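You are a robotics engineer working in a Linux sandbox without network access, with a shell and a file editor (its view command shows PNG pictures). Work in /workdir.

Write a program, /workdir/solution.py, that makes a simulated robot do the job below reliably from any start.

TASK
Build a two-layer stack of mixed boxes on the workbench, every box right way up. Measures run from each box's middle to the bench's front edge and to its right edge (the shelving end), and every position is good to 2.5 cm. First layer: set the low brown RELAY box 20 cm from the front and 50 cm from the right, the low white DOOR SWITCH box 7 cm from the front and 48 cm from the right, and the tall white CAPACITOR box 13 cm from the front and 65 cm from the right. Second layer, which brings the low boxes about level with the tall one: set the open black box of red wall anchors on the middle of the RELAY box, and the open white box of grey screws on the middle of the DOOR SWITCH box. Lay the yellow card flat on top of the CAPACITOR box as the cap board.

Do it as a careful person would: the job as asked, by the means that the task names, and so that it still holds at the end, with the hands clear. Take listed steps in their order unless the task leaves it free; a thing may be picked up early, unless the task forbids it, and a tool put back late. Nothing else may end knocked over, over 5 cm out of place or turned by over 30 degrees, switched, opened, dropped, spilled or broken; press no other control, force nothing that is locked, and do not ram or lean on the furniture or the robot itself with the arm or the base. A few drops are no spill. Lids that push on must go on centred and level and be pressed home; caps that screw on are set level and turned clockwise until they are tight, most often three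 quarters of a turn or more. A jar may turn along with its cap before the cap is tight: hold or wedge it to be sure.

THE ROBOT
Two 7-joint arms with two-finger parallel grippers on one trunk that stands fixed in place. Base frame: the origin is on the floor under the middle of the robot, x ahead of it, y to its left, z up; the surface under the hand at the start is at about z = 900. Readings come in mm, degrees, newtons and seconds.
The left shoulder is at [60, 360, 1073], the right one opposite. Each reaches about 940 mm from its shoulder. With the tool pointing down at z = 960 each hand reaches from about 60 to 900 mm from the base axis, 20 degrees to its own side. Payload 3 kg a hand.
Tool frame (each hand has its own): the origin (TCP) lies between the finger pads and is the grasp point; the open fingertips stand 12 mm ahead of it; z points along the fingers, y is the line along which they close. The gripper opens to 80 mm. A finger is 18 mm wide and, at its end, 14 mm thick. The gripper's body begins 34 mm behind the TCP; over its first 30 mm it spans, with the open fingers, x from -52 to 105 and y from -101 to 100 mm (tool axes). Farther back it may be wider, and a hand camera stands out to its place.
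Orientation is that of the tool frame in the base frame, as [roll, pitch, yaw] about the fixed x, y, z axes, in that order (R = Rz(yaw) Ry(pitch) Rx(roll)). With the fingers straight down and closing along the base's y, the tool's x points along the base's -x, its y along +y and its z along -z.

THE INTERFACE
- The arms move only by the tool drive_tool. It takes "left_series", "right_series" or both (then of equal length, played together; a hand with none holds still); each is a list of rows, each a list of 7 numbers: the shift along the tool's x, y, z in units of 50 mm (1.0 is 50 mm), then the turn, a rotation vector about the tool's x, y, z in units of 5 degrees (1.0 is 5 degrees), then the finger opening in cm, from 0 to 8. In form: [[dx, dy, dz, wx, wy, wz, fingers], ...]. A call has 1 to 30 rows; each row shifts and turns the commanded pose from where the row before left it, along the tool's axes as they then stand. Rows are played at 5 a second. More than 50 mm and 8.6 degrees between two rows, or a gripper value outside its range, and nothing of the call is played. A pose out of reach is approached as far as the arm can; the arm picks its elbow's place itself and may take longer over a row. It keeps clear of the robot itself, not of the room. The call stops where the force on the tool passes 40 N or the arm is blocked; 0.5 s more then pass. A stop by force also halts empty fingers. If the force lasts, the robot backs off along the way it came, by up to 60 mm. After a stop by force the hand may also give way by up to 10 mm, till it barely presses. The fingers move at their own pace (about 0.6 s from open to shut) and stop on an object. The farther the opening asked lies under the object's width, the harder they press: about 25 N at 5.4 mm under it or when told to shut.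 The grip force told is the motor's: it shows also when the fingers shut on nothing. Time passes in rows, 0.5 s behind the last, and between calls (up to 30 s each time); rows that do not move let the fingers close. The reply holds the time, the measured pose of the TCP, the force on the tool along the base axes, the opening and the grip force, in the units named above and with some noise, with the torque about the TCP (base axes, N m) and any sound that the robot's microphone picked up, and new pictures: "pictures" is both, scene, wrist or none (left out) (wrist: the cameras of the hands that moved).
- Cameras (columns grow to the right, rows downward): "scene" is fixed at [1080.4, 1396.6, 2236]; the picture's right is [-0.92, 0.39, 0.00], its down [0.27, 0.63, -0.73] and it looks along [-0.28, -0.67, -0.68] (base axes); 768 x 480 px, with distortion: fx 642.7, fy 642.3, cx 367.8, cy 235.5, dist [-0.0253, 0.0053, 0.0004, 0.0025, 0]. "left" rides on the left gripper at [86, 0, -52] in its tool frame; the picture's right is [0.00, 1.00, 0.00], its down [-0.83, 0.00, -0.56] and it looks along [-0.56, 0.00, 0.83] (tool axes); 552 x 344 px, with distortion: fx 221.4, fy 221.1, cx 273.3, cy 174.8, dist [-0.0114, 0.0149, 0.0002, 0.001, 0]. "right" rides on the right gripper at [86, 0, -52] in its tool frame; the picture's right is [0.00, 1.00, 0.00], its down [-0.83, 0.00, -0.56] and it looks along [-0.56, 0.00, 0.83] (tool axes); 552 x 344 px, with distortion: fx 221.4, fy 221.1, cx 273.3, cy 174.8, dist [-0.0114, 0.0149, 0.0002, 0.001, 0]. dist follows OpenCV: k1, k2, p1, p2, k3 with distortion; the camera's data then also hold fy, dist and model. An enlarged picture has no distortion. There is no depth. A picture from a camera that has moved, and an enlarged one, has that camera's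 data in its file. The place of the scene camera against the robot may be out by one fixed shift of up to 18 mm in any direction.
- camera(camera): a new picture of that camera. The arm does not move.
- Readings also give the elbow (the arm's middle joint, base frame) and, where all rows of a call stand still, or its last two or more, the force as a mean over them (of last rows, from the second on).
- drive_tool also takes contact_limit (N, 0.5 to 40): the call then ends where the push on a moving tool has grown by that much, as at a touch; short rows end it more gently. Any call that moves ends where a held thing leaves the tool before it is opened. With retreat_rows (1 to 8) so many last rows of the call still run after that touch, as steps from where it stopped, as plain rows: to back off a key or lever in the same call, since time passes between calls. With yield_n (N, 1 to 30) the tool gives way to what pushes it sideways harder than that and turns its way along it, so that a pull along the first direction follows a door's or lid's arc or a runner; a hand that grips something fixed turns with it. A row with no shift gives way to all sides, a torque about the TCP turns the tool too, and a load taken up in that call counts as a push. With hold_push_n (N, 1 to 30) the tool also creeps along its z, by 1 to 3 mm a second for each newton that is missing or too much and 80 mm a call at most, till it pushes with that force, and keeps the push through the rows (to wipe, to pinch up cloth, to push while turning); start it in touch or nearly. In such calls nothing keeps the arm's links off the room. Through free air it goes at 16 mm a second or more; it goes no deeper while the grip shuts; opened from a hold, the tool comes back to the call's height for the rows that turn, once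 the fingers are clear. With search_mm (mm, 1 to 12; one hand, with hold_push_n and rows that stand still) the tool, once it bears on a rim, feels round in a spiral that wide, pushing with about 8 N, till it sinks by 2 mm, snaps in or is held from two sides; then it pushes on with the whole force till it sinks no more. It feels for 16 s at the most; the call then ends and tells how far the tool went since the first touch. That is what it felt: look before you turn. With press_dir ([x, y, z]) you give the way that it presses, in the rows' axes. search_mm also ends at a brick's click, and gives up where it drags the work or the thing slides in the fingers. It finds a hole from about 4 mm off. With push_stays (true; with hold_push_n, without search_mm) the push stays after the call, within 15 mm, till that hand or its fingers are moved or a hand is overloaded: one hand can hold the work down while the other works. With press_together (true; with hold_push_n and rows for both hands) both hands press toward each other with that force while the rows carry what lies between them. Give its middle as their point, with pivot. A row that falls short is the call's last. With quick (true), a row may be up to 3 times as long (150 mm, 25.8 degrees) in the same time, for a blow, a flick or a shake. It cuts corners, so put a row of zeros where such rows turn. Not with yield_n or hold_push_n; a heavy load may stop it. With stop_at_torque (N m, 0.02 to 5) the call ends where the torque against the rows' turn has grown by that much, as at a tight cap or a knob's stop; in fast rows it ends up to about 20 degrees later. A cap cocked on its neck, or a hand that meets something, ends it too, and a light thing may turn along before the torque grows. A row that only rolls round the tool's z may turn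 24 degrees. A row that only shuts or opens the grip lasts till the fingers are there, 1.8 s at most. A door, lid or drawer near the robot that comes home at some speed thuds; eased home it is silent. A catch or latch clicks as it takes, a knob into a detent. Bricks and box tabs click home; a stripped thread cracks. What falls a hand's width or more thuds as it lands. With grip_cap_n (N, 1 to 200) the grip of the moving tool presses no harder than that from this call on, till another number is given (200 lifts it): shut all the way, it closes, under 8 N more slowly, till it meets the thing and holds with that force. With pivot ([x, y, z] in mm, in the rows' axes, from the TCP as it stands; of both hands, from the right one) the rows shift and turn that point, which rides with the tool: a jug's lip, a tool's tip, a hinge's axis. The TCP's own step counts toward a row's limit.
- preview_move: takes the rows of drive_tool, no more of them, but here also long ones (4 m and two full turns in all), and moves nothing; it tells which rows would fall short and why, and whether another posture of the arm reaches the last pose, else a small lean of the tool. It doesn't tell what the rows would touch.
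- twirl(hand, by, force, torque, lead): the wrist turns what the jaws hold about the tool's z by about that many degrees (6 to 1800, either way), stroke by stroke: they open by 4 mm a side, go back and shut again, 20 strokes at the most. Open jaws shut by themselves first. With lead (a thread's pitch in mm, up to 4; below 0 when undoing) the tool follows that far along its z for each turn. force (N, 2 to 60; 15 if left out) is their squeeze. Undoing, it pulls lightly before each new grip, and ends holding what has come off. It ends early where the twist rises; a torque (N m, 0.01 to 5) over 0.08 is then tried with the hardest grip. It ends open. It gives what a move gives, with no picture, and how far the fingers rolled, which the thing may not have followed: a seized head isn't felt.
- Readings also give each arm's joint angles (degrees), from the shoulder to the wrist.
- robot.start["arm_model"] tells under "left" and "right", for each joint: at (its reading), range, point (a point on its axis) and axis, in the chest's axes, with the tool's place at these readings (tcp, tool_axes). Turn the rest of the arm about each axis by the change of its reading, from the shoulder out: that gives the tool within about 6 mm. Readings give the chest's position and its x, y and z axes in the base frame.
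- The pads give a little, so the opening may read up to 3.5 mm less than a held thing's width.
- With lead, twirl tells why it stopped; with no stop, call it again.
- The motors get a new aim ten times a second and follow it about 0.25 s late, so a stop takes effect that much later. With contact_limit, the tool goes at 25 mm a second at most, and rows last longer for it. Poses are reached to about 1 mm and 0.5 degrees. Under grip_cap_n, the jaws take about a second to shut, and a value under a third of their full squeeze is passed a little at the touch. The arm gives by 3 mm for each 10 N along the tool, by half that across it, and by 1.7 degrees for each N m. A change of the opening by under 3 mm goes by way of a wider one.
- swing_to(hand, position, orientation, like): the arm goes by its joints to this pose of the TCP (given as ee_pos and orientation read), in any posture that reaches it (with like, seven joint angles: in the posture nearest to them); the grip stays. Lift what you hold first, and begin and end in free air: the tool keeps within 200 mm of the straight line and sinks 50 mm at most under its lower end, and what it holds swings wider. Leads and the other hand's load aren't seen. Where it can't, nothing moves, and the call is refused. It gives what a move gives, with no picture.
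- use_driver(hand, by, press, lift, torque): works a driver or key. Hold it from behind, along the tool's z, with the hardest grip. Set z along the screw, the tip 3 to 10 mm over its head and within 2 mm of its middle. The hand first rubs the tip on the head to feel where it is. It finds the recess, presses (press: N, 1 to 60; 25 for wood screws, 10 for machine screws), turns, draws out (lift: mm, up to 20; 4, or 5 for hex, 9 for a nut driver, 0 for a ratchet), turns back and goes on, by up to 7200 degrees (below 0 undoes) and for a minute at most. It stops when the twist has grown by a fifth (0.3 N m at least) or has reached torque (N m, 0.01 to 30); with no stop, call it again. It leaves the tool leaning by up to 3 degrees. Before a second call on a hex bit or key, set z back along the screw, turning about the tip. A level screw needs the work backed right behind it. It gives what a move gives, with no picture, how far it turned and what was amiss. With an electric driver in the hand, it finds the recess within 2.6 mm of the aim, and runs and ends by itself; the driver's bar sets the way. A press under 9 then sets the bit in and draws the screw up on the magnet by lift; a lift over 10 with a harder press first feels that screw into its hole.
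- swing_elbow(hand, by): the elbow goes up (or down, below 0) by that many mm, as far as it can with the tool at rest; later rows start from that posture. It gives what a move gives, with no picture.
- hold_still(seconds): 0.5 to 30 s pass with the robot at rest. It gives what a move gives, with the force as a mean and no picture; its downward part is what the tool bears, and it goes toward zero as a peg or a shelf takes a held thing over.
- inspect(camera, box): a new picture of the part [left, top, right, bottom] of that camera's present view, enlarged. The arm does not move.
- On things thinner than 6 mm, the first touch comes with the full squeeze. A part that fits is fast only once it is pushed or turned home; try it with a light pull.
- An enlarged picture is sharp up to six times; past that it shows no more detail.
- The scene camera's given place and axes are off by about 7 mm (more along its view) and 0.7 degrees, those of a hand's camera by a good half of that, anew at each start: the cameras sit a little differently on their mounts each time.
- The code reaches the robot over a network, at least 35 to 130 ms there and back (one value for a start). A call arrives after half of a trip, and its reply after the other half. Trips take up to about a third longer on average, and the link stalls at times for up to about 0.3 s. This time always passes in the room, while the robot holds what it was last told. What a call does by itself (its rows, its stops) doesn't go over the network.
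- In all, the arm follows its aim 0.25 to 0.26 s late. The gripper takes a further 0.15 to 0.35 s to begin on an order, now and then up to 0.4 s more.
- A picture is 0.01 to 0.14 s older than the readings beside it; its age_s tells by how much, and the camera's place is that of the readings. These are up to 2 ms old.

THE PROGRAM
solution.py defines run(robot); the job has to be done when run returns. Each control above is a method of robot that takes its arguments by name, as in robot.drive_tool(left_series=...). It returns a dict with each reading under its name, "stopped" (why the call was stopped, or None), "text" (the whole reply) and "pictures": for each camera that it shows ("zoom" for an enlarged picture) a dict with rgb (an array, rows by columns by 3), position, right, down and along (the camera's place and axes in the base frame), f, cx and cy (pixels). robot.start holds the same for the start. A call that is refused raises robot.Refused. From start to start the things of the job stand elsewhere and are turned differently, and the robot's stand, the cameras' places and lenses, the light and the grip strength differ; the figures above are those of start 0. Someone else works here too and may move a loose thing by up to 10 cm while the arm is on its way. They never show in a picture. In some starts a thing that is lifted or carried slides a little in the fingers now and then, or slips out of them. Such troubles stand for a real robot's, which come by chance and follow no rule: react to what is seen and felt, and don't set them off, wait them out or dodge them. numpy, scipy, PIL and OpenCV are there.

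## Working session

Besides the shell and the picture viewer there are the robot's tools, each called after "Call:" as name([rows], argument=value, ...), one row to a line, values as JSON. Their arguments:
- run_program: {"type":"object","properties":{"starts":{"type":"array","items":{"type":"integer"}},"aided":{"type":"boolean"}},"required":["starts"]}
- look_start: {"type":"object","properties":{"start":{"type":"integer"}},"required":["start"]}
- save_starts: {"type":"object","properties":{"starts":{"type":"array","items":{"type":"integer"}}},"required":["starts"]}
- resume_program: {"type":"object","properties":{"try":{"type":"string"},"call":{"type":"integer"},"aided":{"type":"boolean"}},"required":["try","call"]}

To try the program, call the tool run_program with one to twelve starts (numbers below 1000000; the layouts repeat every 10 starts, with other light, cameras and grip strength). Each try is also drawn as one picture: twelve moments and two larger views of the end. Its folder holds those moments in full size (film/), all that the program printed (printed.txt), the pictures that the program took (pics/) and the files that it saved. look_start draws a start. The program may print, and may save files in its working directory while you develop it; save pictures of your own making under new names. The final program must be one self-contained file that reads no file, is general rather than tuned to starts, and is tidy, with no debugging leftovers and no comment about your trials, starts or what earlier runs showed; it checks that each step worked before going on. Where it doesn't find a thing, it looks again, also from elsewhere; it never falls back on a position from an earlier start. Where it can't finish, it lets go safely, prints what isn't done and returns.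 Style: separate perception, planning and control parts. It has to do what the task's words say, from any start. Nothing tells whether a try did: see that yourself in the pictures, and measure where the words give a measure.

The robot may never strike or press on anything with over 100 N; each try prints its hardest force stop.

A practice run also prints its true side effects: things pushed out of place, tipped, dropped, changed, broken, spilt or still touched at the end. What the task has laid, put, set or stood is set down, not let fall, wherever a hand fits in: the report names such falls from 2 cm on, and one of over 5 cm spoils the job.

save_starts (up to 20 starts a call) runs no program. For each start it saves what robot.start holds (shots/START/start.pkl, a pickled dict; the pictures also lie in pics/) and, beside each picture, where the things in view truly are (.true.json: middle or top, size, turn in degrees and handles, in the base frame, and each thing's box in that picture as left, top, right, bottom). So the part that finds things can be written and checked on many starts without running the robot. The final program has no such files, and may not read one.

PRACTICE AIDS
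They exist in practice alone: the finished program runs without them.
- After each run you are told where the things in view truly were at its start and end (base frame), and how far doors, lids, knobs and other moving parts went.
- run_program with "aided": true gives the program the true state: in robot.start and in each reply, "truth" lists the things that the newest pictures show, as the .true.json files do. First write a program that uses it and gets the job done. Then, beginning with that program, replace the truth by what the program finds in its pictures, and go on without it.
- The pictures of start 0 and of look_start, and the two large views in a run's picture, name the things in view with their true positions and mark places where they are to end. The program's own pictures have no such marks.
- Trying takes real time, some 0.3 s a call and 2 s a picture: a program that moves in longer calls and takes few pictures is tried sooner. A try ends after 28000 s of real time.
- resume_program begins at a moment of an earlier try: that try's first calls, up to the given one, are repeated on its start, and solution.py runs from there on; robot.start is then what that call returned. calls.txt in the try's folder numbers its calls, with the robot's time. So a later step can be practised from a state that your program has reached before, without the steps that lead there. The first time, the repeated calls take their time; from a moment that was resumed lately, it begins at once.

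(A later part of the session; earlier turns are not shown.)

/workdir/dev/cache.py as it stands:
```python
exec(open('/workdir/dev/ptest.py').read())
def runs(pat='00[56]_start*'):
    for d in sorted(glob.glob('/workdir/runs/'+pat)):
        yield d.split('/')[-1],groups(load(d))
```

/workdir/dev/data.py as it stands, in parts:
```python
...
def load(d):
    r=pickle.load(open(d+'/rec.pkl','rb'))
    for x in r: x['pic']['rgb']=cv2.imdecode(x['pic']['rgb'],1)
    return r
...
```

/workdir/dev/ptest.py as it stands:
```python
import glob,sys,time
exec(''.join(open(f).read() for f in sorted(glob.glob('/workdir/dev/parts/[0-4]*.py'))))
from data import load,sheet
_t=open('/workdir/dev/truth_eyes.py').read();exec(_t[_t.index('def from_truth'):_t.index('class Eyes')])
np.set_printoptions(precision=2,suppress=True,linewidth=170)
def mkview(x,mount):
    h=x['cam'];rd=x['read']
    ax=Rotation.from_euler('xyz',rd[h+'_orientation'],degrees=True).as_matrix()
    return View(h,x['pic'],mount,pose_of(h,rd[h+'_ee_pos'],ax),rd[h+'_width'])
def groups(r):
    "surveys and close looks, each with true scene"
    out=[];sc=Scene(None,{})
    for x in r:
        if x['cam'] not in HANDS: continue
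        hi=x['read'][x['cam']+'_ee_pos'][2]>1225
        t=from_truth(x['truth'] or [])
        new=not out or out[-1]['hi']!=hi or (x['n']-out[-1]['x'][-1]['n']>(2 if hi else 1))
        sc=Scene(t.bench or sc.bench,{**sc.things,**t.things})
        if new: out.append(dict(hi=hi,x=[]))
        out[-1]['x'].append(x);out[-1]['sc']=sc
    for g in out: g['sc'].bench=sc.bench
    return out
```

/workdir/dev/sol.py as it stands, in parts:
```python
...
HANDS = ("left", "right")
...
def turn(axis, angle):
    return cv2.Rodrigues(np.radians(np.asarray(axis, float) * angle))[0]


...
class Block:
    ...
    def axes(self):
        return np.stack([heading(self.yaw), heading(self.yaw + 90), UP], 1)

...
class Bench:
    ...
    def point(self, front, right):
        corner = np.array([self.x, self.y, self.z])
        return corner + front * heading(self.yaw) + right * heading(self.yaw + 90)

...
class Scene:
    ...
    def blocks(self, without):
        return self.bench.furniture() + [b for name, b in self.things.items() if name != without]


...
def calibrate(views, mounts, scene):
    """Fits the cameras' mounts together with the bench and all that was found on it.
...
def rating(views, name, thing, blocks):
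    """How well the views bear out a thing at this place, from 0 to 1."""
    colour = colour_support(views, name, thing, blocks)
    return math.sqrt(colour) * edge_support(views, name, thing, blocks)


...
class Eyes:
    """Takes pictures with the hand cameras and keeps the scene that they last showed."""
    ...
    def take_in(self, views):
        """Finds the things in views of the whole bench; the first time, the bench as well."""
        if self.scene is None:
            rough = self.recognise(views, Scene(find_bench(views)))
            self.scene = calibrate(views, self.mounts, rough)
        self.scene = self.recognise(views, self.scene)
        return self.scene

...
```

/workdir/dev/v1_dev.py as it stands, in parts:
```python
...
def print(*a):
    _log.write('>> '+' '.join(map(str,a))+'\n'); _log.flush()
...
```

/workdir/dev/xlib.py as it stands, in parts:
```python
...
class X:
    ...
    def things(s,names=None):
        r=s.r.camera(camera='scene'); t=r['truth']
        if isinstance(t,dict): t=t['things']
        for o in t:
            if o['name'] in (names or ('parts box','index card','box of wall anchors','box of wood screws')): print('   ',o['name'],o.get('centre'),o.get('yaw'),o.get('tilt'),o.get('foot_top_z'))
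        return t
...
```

View /workdir/pics/v3.png

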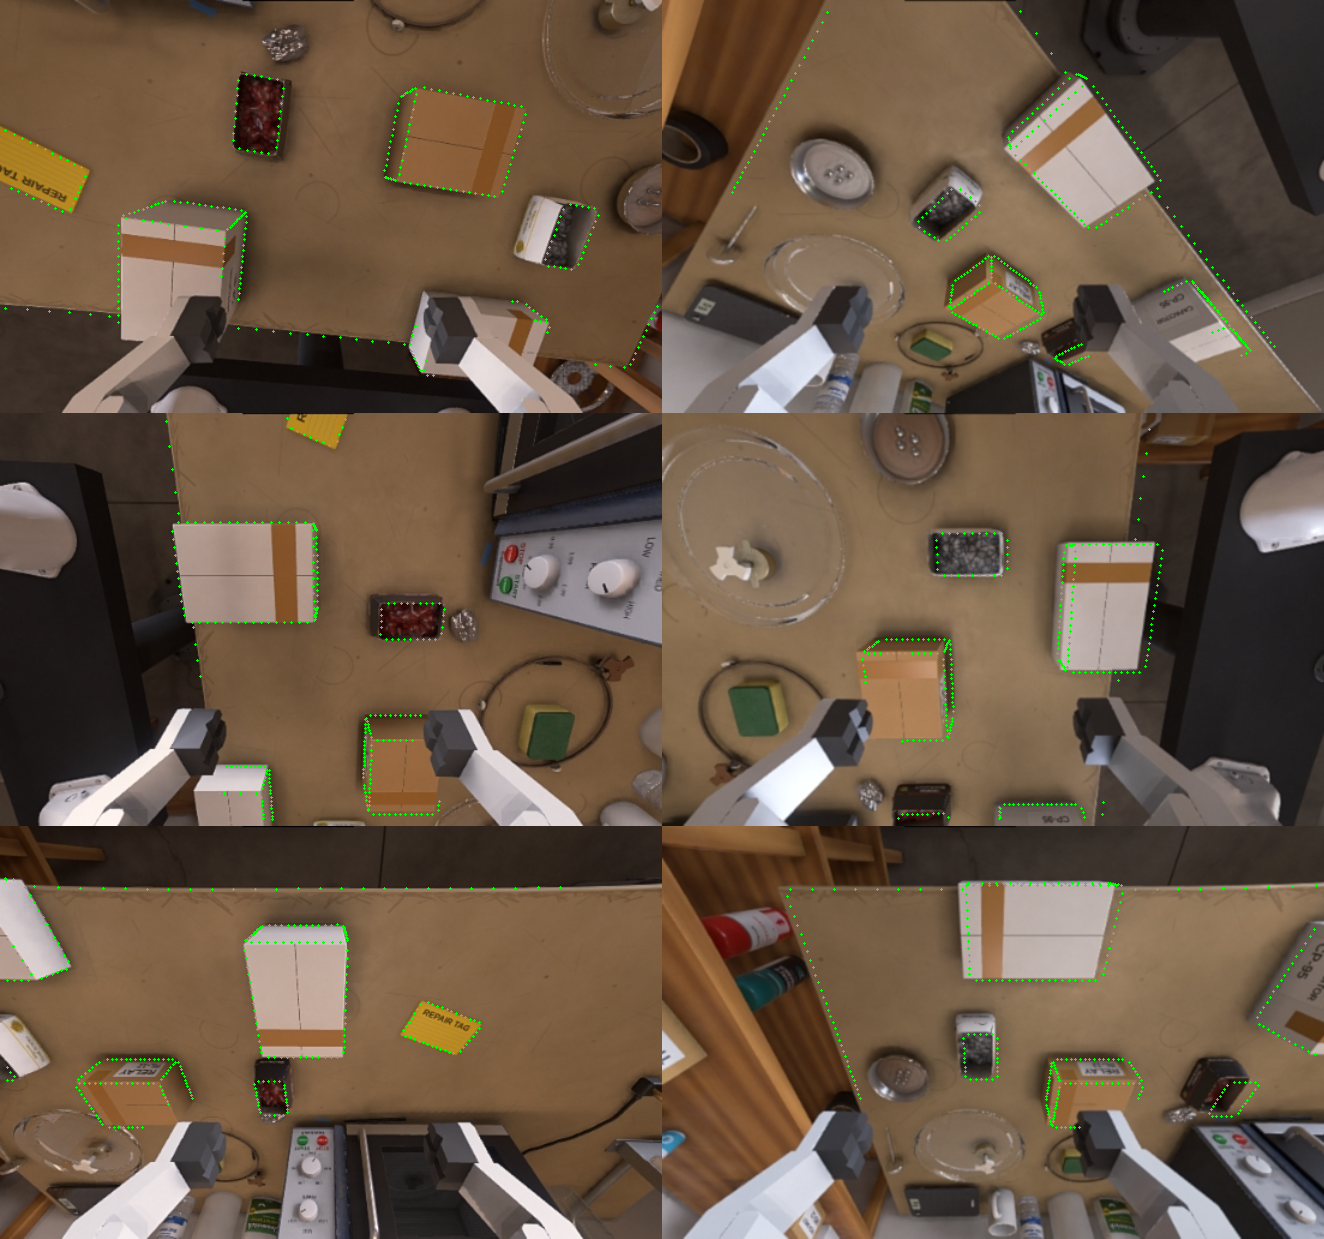

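```bash
cd /workdir/dev; cat > mkcal.py <<'E'
exec(open('/workdir/dev/cache.py').read())
import pickle
out=[]
for d in sorted(glob.glob('/workdir/runs/006_start2*'))+['/workdir/runs/011_start10','/workdir/runs/011_start17','/workdir/runs/013_start36']:
    r=load(d);G=groups(r);sc=G[0]['sc'];X=G[0]['x'][-6:] if '011' in d else G[0]['x'][:6]
    mounts={h:np.zeros(6) for h in HANDS};V=[mkview(x,mounts[x['cam']]) for x in X]
    s2=calibrate(V,mounts,sc);s2=calibrate(V,mounts,s2)
    print(d[-11:],len(X),mounts['left'],mounts['right'])
    for x,v in zip(X,V):
        x['pic']=dict(x['pic'],position=v.position,right=v.axes[:,0],down=v.axes[:,1],along=v.axes[:,2])
    out.append((d[-11:],X,(sc.bench.x,sc.bench.y),{n:(t.x,t.y,t.z,t.yaw) for n,t in sc.things.items()}))
pickle.dump(out,open('/tmp/cal.pkl','wb'))
E
python3 mkcal.py; cat > t9.py <<'E'
exec(open('/workdir/dev/cache.py').read())
import pickle
cv2.setNumThreads(1)
D=pickle.load(open('/tmp/cal.pkl','rb'));rng=np.random.default_rng(int(sys.argv[1]));bad=0;N=int(sys.argv[2]);t0=time.time();EB=[]
for it in range(N):
    name,X,b,th=D[rng.integers(len(D))];err={h:rng.normal(0,[4.5]*3+[.45]*3) for h in HANDS}
    ey=Eyes(None,None);V=[]
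    for x in X:
        p=x['pic'];A=np.array([p[k] for k in('right','down','along')]).T;e=err[x['cam']];B=A@turn(e[3:],-1)
        V.append(mkview(dict(x,pic=dict(p,position=p['position']-A@e[:3],right=B[:,0],down=B[:,1],along=B[:,2])),ey.mounts[x['cam']]))
    s=ey.take_in(V)
    e=[math.hypot(s.things[n].x-t[0],s.things[n].y-t[1]) if n in s.things else 99 for n,t in th.items()]
    g=s.bench.point(130,550)[:2]-b-np.array([130,550]);EB.append(np.abs(g).max())
    rt=np.mean([rating(V,n,t,s.blocks(n)) for n,t in s.things.items()])
    if max(e)>5 or np.abs(g).max()>5 or rt<.78:
        bad+=1;print(it,name,np.round(e),g,round(rt,2),'err',err['left'],err['right'],flush=True)
print('bad',bad,'of',N,'bench err',np.percentile(EB,[50,90,100]),'s each',round((time.time()-t0)/N,1))
E
export OMP_NUM_THREADS=1; (python3 t9.py 1 14 > /tmp/a.txt 2>&1 &) ; python3 t9.py 2 14 > /tmp/b.txt 2>&1; sleep 10; cat /tmp/a.txt /tmp/b.txt | cut -c1-200
```

```text
006_start20 6 [-5.46  1.58 -0.61 -0.08  0.22 -0.08] [ 0.88 -2.93 -1.71  0.25  0.46 -0.28]
006_start21 6 [ 3.3  -0.31  1.59  0.05  0.06 -0.11] [-2.94 -3.52 -8.49  0.06  0.27 -0.18]
006_start22 6 [-1.66  2.19 -6.9  -0.04  0.39  0.42] [-0.19 -0.71  4.82 -0.25 -0.24  0.23]
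006_start23 6 [ 1.11 -1.48  0.71 -0.03 -0.08 -0.12] [-0.91  0.32  8.69  0.26 -0.35 -0.24]
006_start24 6 [-4.64  0.47  2.77 -0.48  0.21  0.19] [ 3.11 -0.95  3.79 -0.05  0.26 -0.2 ]
006_start25 6 [-2.71  2.27  0.24  0.07  0.2  -0.  ] [-0.7   1.6   3.56 -0.26 -0.33 -0.27]
006_start26 6 [-1.26 -2.55  2.67 -0.14 -0.    0.35] [-0.54 -2.29 -0.79  0.11 -0.09  0.06]
006_start27 6 [ 5.19  0.01 -9.78  0.21  0.21  0.21] [ 2.72  2.29  4.18 -0.02  0.18  0.34]
006_start28 6 [-1.2   3.35 -3.73  0.05 -0.01  0.29] [ 0.03  3.22  2.39 -0.19 -0.02 -0.  ]
006_start29 6 [-1.6   0.95  7.23 -0.04  0.31  0.  ] [-0.71 -1.93 -4.6  -0.05  0.5   0.03]
011_start10 6 [-0.71  0.27  6.04 -0.15  0.42  0.35] [-0.04 -1.09  0.36 -0.03 -0.02  0.01]
011_start17 6 [ 0.86 -0.47 -2.55  0.08  0.24  0.13] [ 3.78  1.96  7.14 -0.37  0.   -0.24]
013_start36 6 [ 1.97 -1.88 -2.46 -0.34 -0.16 -0.07] [ 6.71  1.63 -0.8  -0.25  0.52  0.22]
6 006_start26 [4. 3. 1. 2. 5. 3.] [0.14 4.56] 0.82 err [-1.55 -6.67 -0.5  -0.2   0.35  0.09] [-7.34 -5.38  3.98  0.31 -0.29 -0.  ]
7 006_start28 [5. 4. 1. 3. 6. 0.] [1.9  9.06] 0.88 err [ 2.01  2.11  3.94  0.12 -0.04 -0.12] [  4.75 -10.13  -0.62   0.01  -0.64   0.15]
9 006_start25 [2. 7. 2. 3. 4. 3.] [ 3.28 -4.61] 0.76 err [ 3.83  0.15  0.06 -0.32  0.21 -0.47] [ 3.    6.86 -6.86 -1.11  0.28  1.15]
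bad 3 of 14 bench err [2.35 4.59 9.06] s each 15.9
2 011_start17 [2. 1. 5. 8. 2. 9.] [0.83 0.65] 0.76 err [ 9.26 -7.37 -7.78 -0.68  0.38  0.06] [ 4.85  3.25  0.95  0.13 -0.08  0.39]
3 013_start36 [ 2.  1. 99.  7.  3. 14.] [0.73 3.3 ] 0.69 err [-5.08 -1.9   1.09  0.81 -0.34 -0.49] [-2.53  4.36 -1.06  0.6  -0.84  0.51]
5 006_start29 [ 4.  3.  6. 99.  3. 99.] [ 7.63 -2.01] 0.68 err [-0.47  2.92 -4.8  -0.69 -1.1   0.54] [ 0.33  6.8  -0.04 -0.33  0.22 -0.03]
8 006_start23 [ 0.  1.  2. 24.  3. 99.] [-0.86  1.8 ] 0.77 err [-1.18  1.81  4.09  0.29  1.11  0.14] [-2.05  8.42 -4.71  0.44 -0.43  0.16]
10 006_start29 [ 2. 99.  1.  0. 13.  1.] [  4.67 -22.46] 0.77 err [-2.47 -2.39 -6.07 -0.27 -0.04  0.31] [ 5.94 -3.64  2.48 -0.2   0.93 -0.02]
bad 5 of 14 bench err [ 1.76  6.33 22.46] s each 15.7
```

```bash
cd /workdir/dev; ls -la . parts; wc -l parts/*; cat build.sh; cat parts/00_head.py parts/10_geometry.py
```

```text
.:
total 320
drwxr-xr-x 3 agent agent  4096 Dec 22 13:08 .
drwxr-xr-x 7 agent agent  4096 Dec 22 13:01 ..
-rwxr-xr-x 1 agent agent   312 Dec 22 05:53 build.sh
-rw-r--r-- 1 agent agent   175 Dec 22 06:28 cache.py
-rw-r--r-- 1 agent agent   403 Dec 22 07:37 d1.py
-rw-r--r-- 1 agent agent   588 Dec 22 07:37 d2.py
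-rw-r--r-- 1 agent agent   792 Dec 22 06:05 data.py
-rw-r--r-- 1 agent agent   318 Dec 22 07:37 dbg.py
-rw-r--r-- 1 agent agent   921 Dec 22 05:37 e1.py
-rw-r--r-- 1 agent agent  1732 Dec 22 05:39 e2.py
-rw-r--r-- 1 agent agent  2512 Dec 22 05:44 e3.py
-rw-r--r-- 1 agent agent   668 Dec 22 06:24 fk.py
-rw-r--r-- 1 agent agent   930 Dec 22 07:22 lay.py
-rw-r--r-- 1 agent agent  2554 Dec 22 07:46 mc.py
-rw-r--r-- 1 agent agent   772 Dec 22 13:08 mkcal.py
-rw-r--r-- 1 agent agent   450 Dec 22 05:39 mont.py
-rw-r--r-- 1 agent agent   742 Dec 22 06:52 moves.py
-rw-r--r-- 1 agent agent  1476 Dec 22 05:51 ov.py
drwxr-xr-x 2 agent agent  4096 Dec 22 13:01 parts
-rw-r--r-- 1 agent agent   758 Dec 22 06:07 plan_test.py
-rw-r--r-- 1 agent agent  1059 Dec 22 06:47 ptest.py
-rwxr-xr-x 1 agent agent   354 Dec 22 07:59 rep.sh
-rw-r--r-- 1 agent agent  3428 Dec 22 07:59 shim.py
-rw-r--r-- 1 agent agent 65014 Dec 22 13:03 sol.py
-rw-r--r-- 1 agent agent   674 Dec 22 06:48 t1.py
-rw-r--r-- 1 agent agent  1775 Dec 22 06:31 t2.py
-rw-r--r-- 1 agent agent  1891 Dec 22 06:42 t3.py
-rw-r--r-- 1 agent agent  1488 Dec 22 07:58 t4.py
-rw-r--r-- 1 agent agent  1925 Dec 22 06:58 t5.py
-rw-r--r-- 1 agent agent   634 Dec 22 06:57 t6.py
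-rw-r--r-- 1 agent agent  1208 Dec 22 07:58 t7.py
-rw-r--r-- 1 agent agent  1200 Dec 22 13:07 t8.py
-rw-r--r-- 1 agent agent  1137 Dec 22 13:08 t9.py
-rw-r--r-- 1 agent agent  1499 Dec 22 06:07 truth_eyes.py
-rw-r--r-- 1 agent agent 37962 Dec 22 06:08 tsol.py
-rw-r--r-- 1 agent agent   459 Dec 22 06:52 v1.py
-rw-r--r-- 1 agent agent 68442 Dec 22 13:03 v1_dev.py
-rw-r--r-- 1 agent agent  1383 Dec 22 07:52 x1.py
-rw-r--r-- 1 agent agent    62 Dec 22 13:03 x2.py
-rw-r--r-- 1 agent agent  3017 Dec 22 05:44 xlib.py

parts:
total 80
drwxr-xr-x 2 agent agent  4096 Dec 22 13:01 .
drwxr-xr-x 3 agent agent  4096 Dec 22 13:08 ..
-rw-r--r-- 1 agent agent  2007 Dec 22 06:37 00_head.py
-rw-r--r-- 1 agent agent  6981 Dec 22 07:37 10_geometry.py
-rw-r--r-- 1 agent agent 19824 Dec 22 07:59 20_perception.py
-rw-r--r-- 1 agent agent 18742 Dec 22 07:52 30_planning.py
-rw-r--r-- 1 agent agent 14128 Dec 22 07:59 40_control.py
-rw-r--r-- 1 agent agent  3332 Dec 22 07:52 50_job.py
   59 parts/00_head.py
  206 parts/10_geometry.py
  409 parts/20_perception.py
  383 parts/30_planning.py
  310 parts/40_control.py
   87 parts/50_job.py
 1454 total
#!/bin/bash
# build.sh truth|dev|final [extra]
cd /workdir/dev
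case $1 in
truth) cat parts/00* parts/10* parts/30* parts/40* truth_eyes.py parts/50* shim.py $2 > ../solution.py;;
dev) cat parts/*.py shim.py $2 > ../solution.py;;
final) cat parts/*.py > ../solution.py;;
esac
cat parts/*.py > /workdir/dev/sol.py
"""Builds a two-layer stack of mixed boxes on the workbench.

The closed boxes are wider than a gripper opens, so they are slid to their places, between
both hands or, where only one fits, in front of one. The open boxes and the card are
gripped from above. After every move the bench is looked over again, and whatever is not
yet right is done next, in the task's order.

Lengths are in mm, angles in degrees and forces in N; places are in the robot's base frame.
"""
import functools
import itertools
import math
from dataclasses import dataclass, field, replace

import cv2
import numpy as np
from scipy.spatial.transform import Rotation

# ======================================================================================
# The job
# ======================================================================================

RELAY, DOOR_SWITCH, CAPACITOR = "RELAY box", "DOOR SWITCH box", "CAPACITOR box"
ANCHORS, SCREWS, CARD = "box of wall anchors", "box of screws", "yellow card"

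# Length, width and height.
SIZES = {
    RELAY: (150, 120, 70),
    DOOR_SWITCH: (190, 120, 60),
    CAPACITOR: (165, 120, 110),
    ANCHORS: (112, 72, 52),
    SCREWS: (112, 72, 52),
    CARD: (127, 76, 2),
}

# Distance from the front edge, from the right edge, and the turn that lets all three fit.
FIRST_LAYER = {RELAY: (200, 500, 90), DOOR_SWITCH: (70, 480, 90), CAPACITOR: (130, 650, 0)}

# Aiming this little off the measures keeps the boxes from rubbing on each other.
ELBOW_ROOM = {RELAY: (4, -1), DOOR_SWITCH: (-1, -1), CAPACITOR: (0, 3)}

# What goes on top of what.
SECOND_LAYER = {ANCHORS: RELAY, SCREWS: DOOR_SWITCH, CARD: CAPACITOR}

# The shelving, the microwave and its handle, as distances from the bench's front edge,
# right edge and top.
FURNITURE = (
    ((-900, 900), (-400, -15), (-900, 1100)),
    ((482, 900), (775, 1310), (0, 320)),
    ((436, 490), (895, 950), (45, 270)),
)

TOLERANCE = 25.0
HANDS = ("left", "right")


class Trouble(Exception):
    """A step did not go as planned."""


# ======================================================================================
# Geometry
# ======================================================================================

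UP = np.array([0.0, 0.0, 1.0])
FINGERS_DOWN = np.diag([-1.0, 1.0, -1.0])


def wrap(angle, period=360.0):
    return (angle + period / 2) % period - period / 2


def heading(angle):
    return np.array([math.cos(math.radians(angle)), math.sin(math.radians(angle)), 0.0])


def turn(axis, angle):
    return cv2.Rodrigues(np.radians(np.asarray(axis, float) * angle))[0]


def lattice(xs, ys, zs):
    return np.stack(np.meshgrid(xs, ys, zs, indexing="ij"), -1).reshape(-1, 3).astype(float)


@dataclass(frozen=True)
class Block:
    """An upright cuboid: the middle of its foot, the heading of its length, and its size."""

    x: float
    y: float
    z: float
    yaw: float
    size: tuple

    @property
    def foot(self):
        return np.array([self.x, self.y, self.z])

    @property
    def top(self):
        return self.z + self.size[2]

    @property
    def axes(self):
        return np.stack([heading(self.yaw), heading(self.yaw + 90), UP], 1)

    def to_base(self, local):
        return np.asarray(local, float) @ self.axes.T + self.foot

    def to_local(self, points):
        return (points - self.foot) @ self.axes

    def at(self, point):
        return replace(self, x=float(point[0]), y=float(point[1]))

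    def towards(self, other, part):
        return replace(self, **{key: (1 - part) * getattr(self, key) + part * getattr(other, key)
                                for key in ("x", "y", "z", "yaw")})

    def apart(self, other):
        return math.hypot(self.x - other.x, self.y - other.y)

    def distance(self, points):
        """Signed distance of points from the surface."""
        half = np.array(self.size) / 2
        beyond = np.abs(self.to_local(points) - half * UP) - half
        return np.linalg.norm(np.maximum(beyond, 0), axis=-1) + np.minimum(beyond.max(-1), 0)

    def hides(self, points, eye):
        """Which of the points lie behind the block, seen from the eye."""
        half = np.array(self.size) / 2
        start = self.to_local(eye) - half * UP
        rays = (points - eye) @ self.axes + 1e-9
        low, high = (-half - start) / rays, (half - start) / rays
        enter, leave = np.minimum(low, high).max(-1), np.maximum(low, high).min(-1)
        return (enter < leave) & (leave > 0) & ((1 - enter) * np.linalg.norm(rays, axis=-1) > 1)

    def gap(self, other):
        """Room between the two outlines seen from above; negative where they overlap."""
        a, b = self.axes[:2, :2], other.axes[:2, :2]
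        normals = np.hstack([a, b]).T
        reach = np.abs(normals @ a) @ self.size[:2] + np.abs(normals @ b) @ other.size[:2]
        return float((np.abs(normals @ (self.foot - other.foot)[:2]) - reach / 2).max())

    def clearance(self, other):
        return max(self.gap(other), self.z - other.top, other.z - self.top)


@dataclass(frozen=True)
class Bench:
    """The bench top: its front right corner and the heading from its front to its back."""

    x: float
    y: float
    z: float
    yaw: float

    def point(self, front, right):
        corner = np.array([self.x, self.y, self.z])
        return corner + front * heading(self.yaw) + right * heading(self.yaw + 90)

    def measures(self, points):
        """Distances of points from the front edge and from the right edge."""
        offset = points - self.point(0, 0)
        return offset @ heading(self.yaw), offset @ heading(self.yaw + 90)

    def block(self, front, right, height):
        """The block between pairs of distances from the front, the right and the top."""
        x, y, _ = self.point(np.mean(front), np.mean(right))
        size = (np.ptp(front), np.ptp(right), np.ptp(height))
        return Block(x, y, self.z + height[0], self.yaw, size)

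    def furniture(self):
        return [self.block(*span) for span in FURNITURE]


@dataclass
class Scene:
    bench: Bench
    things: dict = field(default_factory=dict)

    def blocks(self, without):
        return self.bench.furniture() + [b for name, b in self.things.items() if name != without]


# A tool pose is an array [x, y, z, spin, tilt x, tilt y]: the hand, fingers down, is spun
# about the vertical and then tilted about a level axis. Poses blend linearly, and a spin
# kept within the hand's range never winds the wrist up.
SPIN_RANGE = {"left": (-180.0, 75.0), "right": (-75.0, 180.0)}


def axes_of(pose):
    return turn([pose[4], pose[5], 0], 1) @ turn(UP, pose[3]) @ FINGERS_DOWN


def pose_of(hand, position, axes):
    normal = np.cross(-UP, axes[:, 2])
    lean = math.degrees(math.atan2(np.linalg.norm(normal), -axes[2, 2]))
    tilt = normal * lean / max(np.linalg.norm(normal), 1e-9)
    spun = turn(tilt, -1) @ axes @ FINGERS_DOWN
    middle = np.mean(SPIN_RANGE[hand])
    spin = middle + wrap(math.degrees(math.atan2(spun[1, 0], spun[0, 0])) - middle)
    return np.array([*position, spin, tilt[0], tilt[1]])


def placed(points, pose):
    """Points of the tool frame in the base frame."""
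    return points @ axes_of(pose).T + pose[:3]


def shifted(pose, offset):
    return pose + np.r_[offset, 0, 0, 0]


def at_height(pose, z):
    return shifted(pose, UP * (z - pose[2]))


def carried(pose, start, end):
    """The pose that goes along with a block that moves from start to end."""
    angle = end.yaw - start.yaw
    tilt = turn(UP, angle)[:2, :2] @ pose[4:]
    return np.r_[end.to_base(start.to_local(pose[:3])), pose[3] + angle, tilt]


def stages(start, end, step=20.0):
    """Blocks along the straight way from start to end, both included."""
    way = np.linalg.norm(end.foot - start.foot) + 2 * abs(end.yaw - start.yaw)
    return [start.towards(end, part) for part in np.linspace(0, 1, 2 + int(way / step))]


FULL_OPENING = 80.0
FINGERTIP = 12.0


def shell(xs, ys, zs, step=11.0):
    """Points over the surface of a cuboid."""
    ranges = [np.linspace(a, b, 2 + int(abs(b - a) / step)) for a, b in (xs, ys, zs)]
    points = lattice(*ranges)
    return points[((points == points.min(0)) | (points == points.max(0))).any(1)]


def rings(radius, zs):
    return np.array([radius * heading(a) + z * UP for a in range(0, 360, 15) for z in zs])


# The palm, the block on its back, the camera and the wrist, in the tool frame.
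HAND_BODY = np.vstack([
    shell((-20, 20), (-101, 100), (-98, -34), 15),
    shell((-52, -26), (-15, 15), (-85, -38)),
    shell((68, 107), (-15, 15), (-75, -36)),
    rings(88, (-108, -145)),
    rings(65, (-180, -230)),
])


def finger_points(opening, side):
    inner = opening / 2
    points = np.vstack([shell((-9, 9), (inner, inner + 14), (-10, FINGERTIP), 5),
                        shell((-10, 10), (inner + 8, inner + 26), (-34, -16), 7)])
    return points * [1, side, 1]


def hand_points(opening):
    return np.vstack([finger_points(opening, 1), finger_points(opening, -1), HAND_BODY])
```

```bash
cd /workdir/dev; cat parts/20_perception.py
```

```text
# ======================================================================================
# Perception
# ======================================================================================

BENCH_HEIGHT = 900.0

# Places in front of the robot at which, taken together, a camera sees mostly bare bench.
BENCH_PATCH = lattice(range(540, 860, 15), range(-450, 650, 15), [BENCH_HEIGHT])

# Ranges of brightness, redness and yellowness, each measured against the bench's own.
COLOURS = {
    "bench": ((-0.9, 0.4), (-0.05, 0.11), (-0.1, 0.14)),
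    "brown": ((-0.6, 0.4), (0.07, 0.25), (0.08, 0.45)),
    "white": ((-0.05, 1.2), (-0.22, -0.06), (-0.4, -0.16)),
    "yellow": ((-0.2, 1.0), (-0.16, 0.07), (0.2, 1.6)),
    "red": ((-2.6, -0.5), (0.04, 1.3), (-0.4, 0.0)),
    "grey": ((-2.2, -0.2), (-0.22, -0.04), (-0.4, -0.12)),
}
COLOUR_SLACK = np.array([0.2, 0.04, 0.06], np.float32)
TOP_COLOUR = {RELAY: "brown", DOOR_SWITCH: "white", CAPACITOR: "white",
              ANCHORS: "red", SCREWS: "grey", CARD: "yellow"}

# The open boxes narrow toward their rims.
RIMS = {ANCHORS: (92, 56, 55), SCREWS: (99, 57, 55)}
TOPS = {**SIZES, **RIMS}

EDGE_WEIGHTS = np.array([0.8, 2.0, 1.4], np.float32)
FAINTEST_EDGE = 0.05
MAP_STEP = 4.0

# The tall things first, as they hide the others.
SEARCH_ORDER = (CAPACITOR, RELAY, DOOR_SWITCH, ANCHORS, SCREWS, CARD)
ON_TRIAL, FOUND = 0.4, 0.55
CLOSE_SUPPORT = 0.8


def sample(image, pixels):
    """Image values at pixel positions, of any shape."""
    flat = pixels.reshape(-1, 2).astype(np.float32)
    rows = np.resize(flat, (len(flat) // 1024 + 1, 1024, 2))
    values = cv2.remap(image, rows, None, cv2.INTER_LINEAR, borderMode=cv2.BORDER_REPLICATE)
    return values.reshape(rows.size // 2, -1)[:len(flat)].reshape(pixels.shape[:-1] + image.shape[2:])


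def likeness(colours, name):
    """How well colours fall into a named range, from 0 to 1."""
    low, high = np.array(COLOURS[name], np.float32).T
    beyond = np.maximum(np.maximum(low - colours, colours - high), 0) / COLOUR_SLACK
    return np.maximum(1 - beyond.sum(-1), 0)


class View:
    """A picture of a hand camera, as brightness, redness and yellowness on a log scale."""

    def __init__(self, hand, picture, mount, tool, opening):
        self.hand, self.picture, self.mount = hand, picture, mount
        seam = lattice([8.7], [opening / 2 + 9.3], np.linspace(0, 5, 5))
        self.seams = [placed(seam * [1, side, 1], tool) for side in (1, -1)]
        self.nominal = np.array([picture[key] for key in ("right", "down", "along")], float).T
        self.correct()
        red, green, blue = np.moveaxis(np.log(cv2.GaussianBlur(
            picture["rgb"].astype(np.float32), (0, 0), 0.7) + 6), -1, 0)
        self.colours = np.dstack([(red + green) / 2, red - green, green - blue])
        self.free = np.zeros(red.shape, np.float32)
        self.free[3:-3, 3:-3] = 1
        for side in (1, -1):
            finger = self.project(placed(finger_points(opening, side), tool))
            hull = cv2.convexHull(finger.round().astype(np.int32))
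            cv2.fillConvexPoly(self.free, hull, 0)
            cv2.polylines(self.free, [hull], True, 0, 18)
        patch = BENCH_PATCH[self.sees(BENCH_PATCH)]
        if len(patch):
            self.colours -= np.median(self.colours_at(patch), 0)

    def correct(self):
        """Applies the newest estimate of how the camera really sits on its mount."""
        self.position = self.picture["position"] + self.nominal @ self.mount[:3]
        self.axes = self.nominal @ turn(self.mount[3:], 1)

    def centre_on_fingers(self):
        """Shifts the camera sideways until the seams behind the finger pads lie as pictured."""
        shifts = []
        for seam in self.seams:
            misses, slopes = self.edges(seam, np.gradient(seam, axis=0), 3.0)
            shifts.append(-np.median(misses / (slopes @ self.axes[:, 0])))
        self.position = self.position + np.nan_to_num(np.mean(shifts)) * self.axes[:, 0]

    def project(self, points):
        picture = self.picture
        local = (points - self.position) @ self.axes
        x, y = np.moveaxis(local[..., :2] / np.maximum(local[..., 2:], 1e-3), -1, 0).clip(-3, 3)
        k1, k2, p1, p2, k3 = picture["dist"]
        r = np.minimum(x * x + y * y, 3.0)
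        bend = 1 + r * (k1 + r * (k2 + r * k3))
        u = x * bend + 2 * p1 * x * y + p2 * (r + 2 * x * x)
        v = y * bend + 2 * p2 * x * y + p1 * (r + 2 * y * y)
        return np.stack([picture["f"] * u + picture["cx"], picture["fy"] * v + picture["cy"]], -1)

    def sees(self, points, blocks=()):
        """Which points are in the picture, and behind neither a finger nor one of the blocks."""
        seen = (sample(self.free, self.project(points)) > 0.99) & \
            ((points - self.position) @ self.axes[:, 2] > 20)
        for block in blocks:
            seen[seen] = ~block.hides(points[seen], self.position)
        return seen

    def colours_at(self, points):
        return sample(self.colours, self.project(points))

    def edges(self, points, directions, radius):
        """Looks for an edge along each of the directions, within a radius of its point.

        Returns how far across it lies, in pixels (NaN where there is none), and how many
        pixels a point moves that way for each mm along the base axes.
        """
        pixels = self.project(points)
        slopes = self.project(points[:, None] + 0.1 * np.eye(3)) * 10 - pixels[:, None] * 10
        along = np.einsum("ni,nij->nj", directions, slopes)
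        along /= np.linalg.norm(along, axis=1, keepdims=True) + 1e-9
        across = along[:, ::-1] * [1, -1]
        slopes = np.einsum("nij,nj->ni", slopes, across)
        step = np.maximum(radius * np.linalg.norm(slopes, axis=1), 2.0) / 8
        steps = np.arange(-9, 10)

        line = pixels[:, None] + (step[:, None] * steps)[..., None] * across[:, None]
        across, along = ((np.maximum(step, 1.0)[:, None] * way)[:, None] for way in (across, along))
        changes = EDGE_WEIGHTS * np.array([
            sample(self.colours, line + k * along + across) - sample(self.colours, line + k * along - across)
            for k in (-4, -2, 0, 2, 4)])
        strength = np.linalg.norm(changes.mean(0), axis=2) - 0.5 * np.linalg.norm(changes.std(0), axis=2)
        before, middle, after = strength[:, :-2], strength[:, 1:-1], strength[:, 2:]
        peaks = (middle >= before) & (middle > after) & (middle > FAINTEST_EDGE)
        best = (peaks * np.sqrt(np.abs(middle)) * np.exp(-(steps[1:-1] / 8) ** 2)).argmax(1)
        before, middle, after = (a[np.arange(len(best)), best] for a in (before, middle, after))
        fine = (after - before) / (2 * np.maximum(2 * middle - before - after, 1e-6))
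        return np.where(peaks.any(1), (steps[1:-1][best] + fine) * step, np.nan), slopes


def outline(name, thing):
    """Points along the edges of a thing or of the bench, and the directions of those edges."""
    if isinstance(thing, Bench):
        lines = [(thing.point(0, 0), thing.point(0, 1200)), (thing.point(0, 0), thing.point(520, 0))]
    else:
        length, width, height = TOPS[name]
        foot = thing.to_base(np.array([[1, 1, 0], [-1, 1, 0], [-1, -1, 0], [1, -1, 0]])
                             * [length / 2, width / 2, 0])
        top = foot + height * UP
        lines = list(zip(top, np.roll(top, 1, 0)))
        if name in FIRST_LAYER:
            lines += list(zip(foot, top)) + list(zip(foot, np.roll(foot, 1, 0)))
    points, directions = [], []
    for a, b in lines:
        length = np.linalg.norm(b - a)
        far = np.linspace(9, length - 9, min(40, int(length / 10)))
        points += [a + (b - a) * part for part in far / length]
        directions += [(b - a) / length] * len(far)
    return np.array(points), np.array(directions)


def edge_matches(view, name, thing, blocks, radius):
    """The visible points of an outline, their directions, and what View.edges finds there."""
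    points, directions = outline(name, thing)
    seen = view.sees(points, blocks + [thing] * (name in FIRST_LAYER))
    return (points[seen], directions[seen], *view.edges(points[seen], directions[seen], radius))


def gauss_newton(equations, prior, drift):
    """The step that best solves (rows, misses, weights), with each unknown held by a prior."""
    normal, pull = np.diag(prior ** -2.0), -drift / prior ** 2
    for rows, misses, weights in equations:
        normal += rows.T @ (rows * weights[:, None])
        pull += rows.T @ (misses * weights)
    return np.linalg.solve(normal, pull)


def moved(thing, dx, dy, dyaw, dz=0.0):
    return replace(thing, x=thing.x + dx, y=thing.y + dy, z=thing.z + dz, yaw=thing.yaw + dyaw)


def mount_rows(view, points, slopes):
    twist = np.radians(np.cross(points - view.position, slopes))
    return -np.hstack([slopes @ view.nominal, twist @ view.nominal])


def edge_equations(view, name, thing, blocks, radius):
    """How the edges found bear on a thing's x, y, yaw and z and on the camera's mount."""
    points, _, misses, slopes = edge_matches(view, name, thing, blocks, radius)
    found = ~np.isnan(misses)
    points, misses, slopes = points[found], misses[found], slopes[found]
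    swing = np.radians(np.cross(points - [thing.x, thing.y, 0], slopes)[:, 2:])
    rows = np.hstack([slopes[:, :2], swing, slopes[:, 2:], mount_rows(view, points, slopes)])
    noise = 0.4 + (radius / 8 + (name in RIMS)) * np.linalg.norm(slopes, axis=1)
    return rows, misses, 0.25 / (noise ** 2 + misses ** 2)


def refine(views, name, thing, blocks, radii=(14, 9, 6, 4, 3, 3)):
    """Fits a thing's place and turn to the edges near its outline; its height may give a little."""
    fitted = thing
    for radius in radii:
        equations = [edge_equations(view, name, fitted, blocks, radius) for view in views]
        step = gauss_newton([(rows[:, :4], *rest) for rows, *rest in equations],
                            np.array([10.0, 10.0, 6.0, 0.7]), np.array([0, 0, 0, fitted.z - thing.z]))
        fitted = moved(fitted, *step)
    return fitted


def calibrate(views, mounts, scene):
    """Fits the cameras' mounts together with the bench and all that was found on it.

    The unknowns are six for each mount, the bench's height, and x, y and yaw for each item.
    """
    items = {"bench": scene.bench, **scene.things}
    prior = np.r_[[3.0] * 3, [0.3] * 3, [3.0] * 3, [0.3] * 3, 3.0, [20.0] * 3 * len(items)]
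    unknowns = np.eye(len(prior))
    for radius in (12, 9, 6, 4, 3, 3, 3):
        equations = []
        for view in views:
            mount = 6 * HANDS.index(view.hand) + np.arange(6)
            for index, name in enumerate(items):
                blocks = [block for other, block in items.items() if other not in (name, "bench")]
                rows, *rest = edge_equations(view, name, items[name], blocks, radius)
                columns = np.r_[13 + 3 * index + np.arange(3), 12, mount]
                equations.append((rows @ unknowns[columns], *rest))
        drift = np.r_[mounts["left"], mounts["right"], items["bench"].z - BENCH_HEIGHT]
        step = gauss_newton(equations, prior, drift @ unknowns[:13])
        for hand, change in zip(HANDS, step[:12].reshape(2, 6)):
            mounts[hand] += change
        for view in views:
            view.correct()
        items = {name: moved(item, *change, step[12])
                 for (name, item), change in zip(items.items(), step[13:].reshape(-1, 3))}
    return Scene(items.pop("bench"), items)


def overhead_maps(views, colour, area, blocks):
    """The views merged into maps of the plane on top of an area.

    Returns the maps' places, the evidence for a colour from -1 to 1, and the evidence for
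    an edge as a complex number whose angle is twice the heading of the edge's normal.
    """
    xs, ys = (np.arange(-side / 2, side / 2, MAP_STEP) for side in area.size[:2])
    places = area.to_base(lattice(xs, ys, [area.size[2]])).reshape(len(xs), len(ys), 3)
    seen, votes, edges = 0.5, 0.0, 0.0
    for view in views:
        visible, colours = view.sees(places, blocks), view.colours_at(places)
        dx, dy = np.gradient(colours * EDGE_WEIGHTS, axis=(0, 1))
        slope = dx + 1j * dy
        seen += visible
        votes += visible * (2 * likeness(colours, colour) - 1)
        edges += visible * (slope ** 2).sum(2) / ((np.abs(slope) ** 2).sum(2) + FAINTEST_EDGE ** 2)
    return places, votes / seen, edges / seen


def find_bench(views):
    """The bench whose front and right edges best divide its colour from the surroundings."""
    rise = np.repeat([-1.0, 1.0], 4)
    options = []
    for yaw in range(-12, 13, 2):
        area = Block(620, -100, BENCH_HEIGHT, yaw, (760, 1500, 0))
        places, evidence, _ = overhead_maps(views, "bench", area, [])
        evidence = np.maximum(evidence, 0)
        fronts = np.correlate(evidence.mean(1), rise, "same")[:100]
        front = fronts.argmax()
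        rights = np.correlate(evidence[front:front + 110].mean(0), rise, "same")[:130]
        options.append((fronts.max() + rights.max(), Bench(*places[front, rights.argmax()], yaw)))
    return refine(views, "bench", max(options, key=lambda option: option[0])[1], [], (16, 12, 9))


@functools.cache
def templates(size, yaw):
    """Filters that answer to the colour of a top of this size and turn, and to its outline."""
    reach = int(math.hypot(*size[:2]) / 2 / MAP_STEP) + 4
    span = np.arange(-reach, reach + 1) * MAP_STEP
    local = Block(0, 0, 0, yaw, size).to_local(lattice(span, span, [0]))
    ends, sides = (np.abs(local[:, :2]) - np.array(size[:2]) / 2).T.reshape(2, len(span), len(span))
    outside = np.maximum(ends, sides)
    top, ring = outside < -2, (outside > 2) & (outside < 14)
    border = np.maximum(1 - np.abs(outside) / 7, 0)
    return top / top.sum() - 0.3 * ring / ring.sum(), np.sign(ends - sides) * border / border.sum()


def guesses(views, name, area, blocks, count):
    """The likeliest places for a thing that stands in an area."""
    plane = replace(area, z=area.z + TOPS[name][2])
    places, colour, edges = overhead_maps(views, TOP_COLOUR[name], plane, blocks)
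    yaws = np.arange(-90, 90, 6)
    scores = []
    for yaw in yaws:
        aligned = (edges * np.exp(-2j * math.radians(yaw))).real
        filled, framed = (cv2.filter2D(np.float32(image), -1, template, borderType=cv2.BORDER_CONSTANT)
                          for image, template in zip((colour, aligned), templates(TOPS[name], yaw)))
        scores.append(np.maximum(filled + 0.5, 0) * np.maximum(framed, 0))
    best, turns = np.max(scores, 0), np.argmax(scores, 0)
    found = []
    for _ in range(count):
        peak = np.unravel_index(best.argmax(), best.shape)
        if best[peak] > 0.04:
            found.append(Block(*places[peak][:2], area.z, area.yaw + yaws[turns[peak]], SIZES[name]))
        best[np.linalg.norm(places - places[peak], axis=2) < 25] = 0
    return found


def edge_support(views, name, thing, blocks, presumed=0.0):
    """The share of an outline that lies on edges; of length and width, the poorer one.

    Where little of the outline is in view, the share tends to the presumed one.
    """
    hits, counts = np.zeros((2, 2))
    for view in views:
        _, directions, misses, _ = edge_matches(view, name, thing, blocks, 3)
        for k, axis in enumerate((heading(thing.yaw), heading(thing.yaw + 90))):
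            bearing = np.abs(directions @ axis) < 0.5
            hits[k] += (~np.isnan(misses[bearing])).sum()
            counts[k] += bearing.sum()
    return ((hits + 2 * presumed) / (counts + 2)).min()


def colour_support(views, name, thing, blocks):
    """The share of a top that has its colour. What may lie on a closed box is left out."""
    parts = np.linspace(-0.45, 0.45, 15)
    length, width, height = TOPS[name]
    if name in FIRST_LAYER:
        blocks = [*blocks, replace(thing, z=thing.top, size=SIZES[ANCHORS])]
    points = thing.to_base(lattice(parts * length, parts * width, [height - 2]))
    colours = np.vstack([view.colours_at(points[view.sees(points, blocks)]) for view in views])
    tape = likeness(colours, "brown").sum() if TOP_COLOUR[name] == "white" else 0
    return likeness(colours, TOP_COLOUR[name]).sum() / (len(colours) - 0.8 * tape + 10)


def rating(views, name, thing, blocks):
    """How well the views bear out a thing at this place, from 0 to 1."""
    colour = colour_support(views, name, thing, blocks)
    return math.sqrt(colour) * edge_support(views, name, thing, blocks)


def search(views, name, scene):
    """The best rated place for a thing, on the bench or on a box that could carry it."""
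    others = scene.blocks(without=name)
    floors = [(scene.bench.block((-60, 560), (-20, 1400), (0, 0)), 3)]
    if name in SECOND_LAYER:
        floors += [(replace(box, z=box.top, size=(box.size[0] + 100, box.size[1] + 100, 0)), 1)
                   for other, box in scene.things.items() if other in FIRST_LAYER]
    starts = [scene.things[name]] if name in scene.things else []
    for area, count in floors:
        starts += guesses(views, name, area, others, count)
    rated = [(0.0, None)]
    for start in starts:
        thing = refine(views, name, start, others)
        if min(scene.bench.measures(thing.foot)) > 0:
            rated.append((rating(views, name, thing, others), replace(thing, z=start.z)))
    return max(rated, key=lambda option: option[0])


class Eyes:
    """Takes pictures with the hand cameras and keeps the scene that they last showed."""

    def __init__(self, robot, arms):
        self.robot, self.arms = robot, arms
        self.mounts = {hand: np.zeros(6) for hand in HANDS}
        self.scene = None
        self.doubted = []

    def view(self, hand):
        picture = self.robot.camera(camera=hand)["pictures"][hand]
        return View(hand, picture, self.mounts[hand], self.arms.pose(hand), self.arms.width(hand))

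    def take_in(self, views):
        """Finds the things in views of the whole bench; the first time, the bench as well."""
        if self.scene is None:
            rough = self.recognise(views, Scene(find_bench(views)))
            self.scene = calibrate(views, self.mounts, rough)
        self.scene = self.recognise(views, self.scene)
        return self.scene

    @staticmethod
    def recognise(views, last):
        """The scene in the views. Of the last one, only what they bear out is kept.

        What is missing is first placed on trial, so that each thing is then judged with
        all that may hide it.
        """
        scene = Scene(last.bench, {
            name: thing for name, thing in last.things.items()
            if edge_support(views, name, thing, last.blocks(without=name)) > FOUND})
        trials = [(name, ON_TRIAL) for name in SEARCH_ORDER if name not in scene.things]
        for name, least in trials + [(name, FOUND) for name in SEARCH_ORDER]:
            score, scene.things[name] = search(views, name, scene)
            if score < least:
                del scene.things[name]
        return scene

    def close_look(self, name, hands, expected, held=()):
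        """The thing as these hands see it near the expected place, or None if it isn't there.

        A place that was doubted before, and where the thing has been found again since,
        needs less proof.
        """
        views = [self.view(hand) for hand in hands]
        if name == CARD:
            views[0].centre_on_fingers()
        others = [*self.scene.blocks(without=name), *held]
        seen = refine(views, name, expected, others)
        doubts = sum(place.apart(expected) < 6 for place in self.doubted)
        if edge_support(views, name, seen, others, 1.0) > CLOSE_SUPPORT * 0.7 ** doubts:
            return replace(seen, z=expected.z)
        self.doubted.append(expected)
        return None
```

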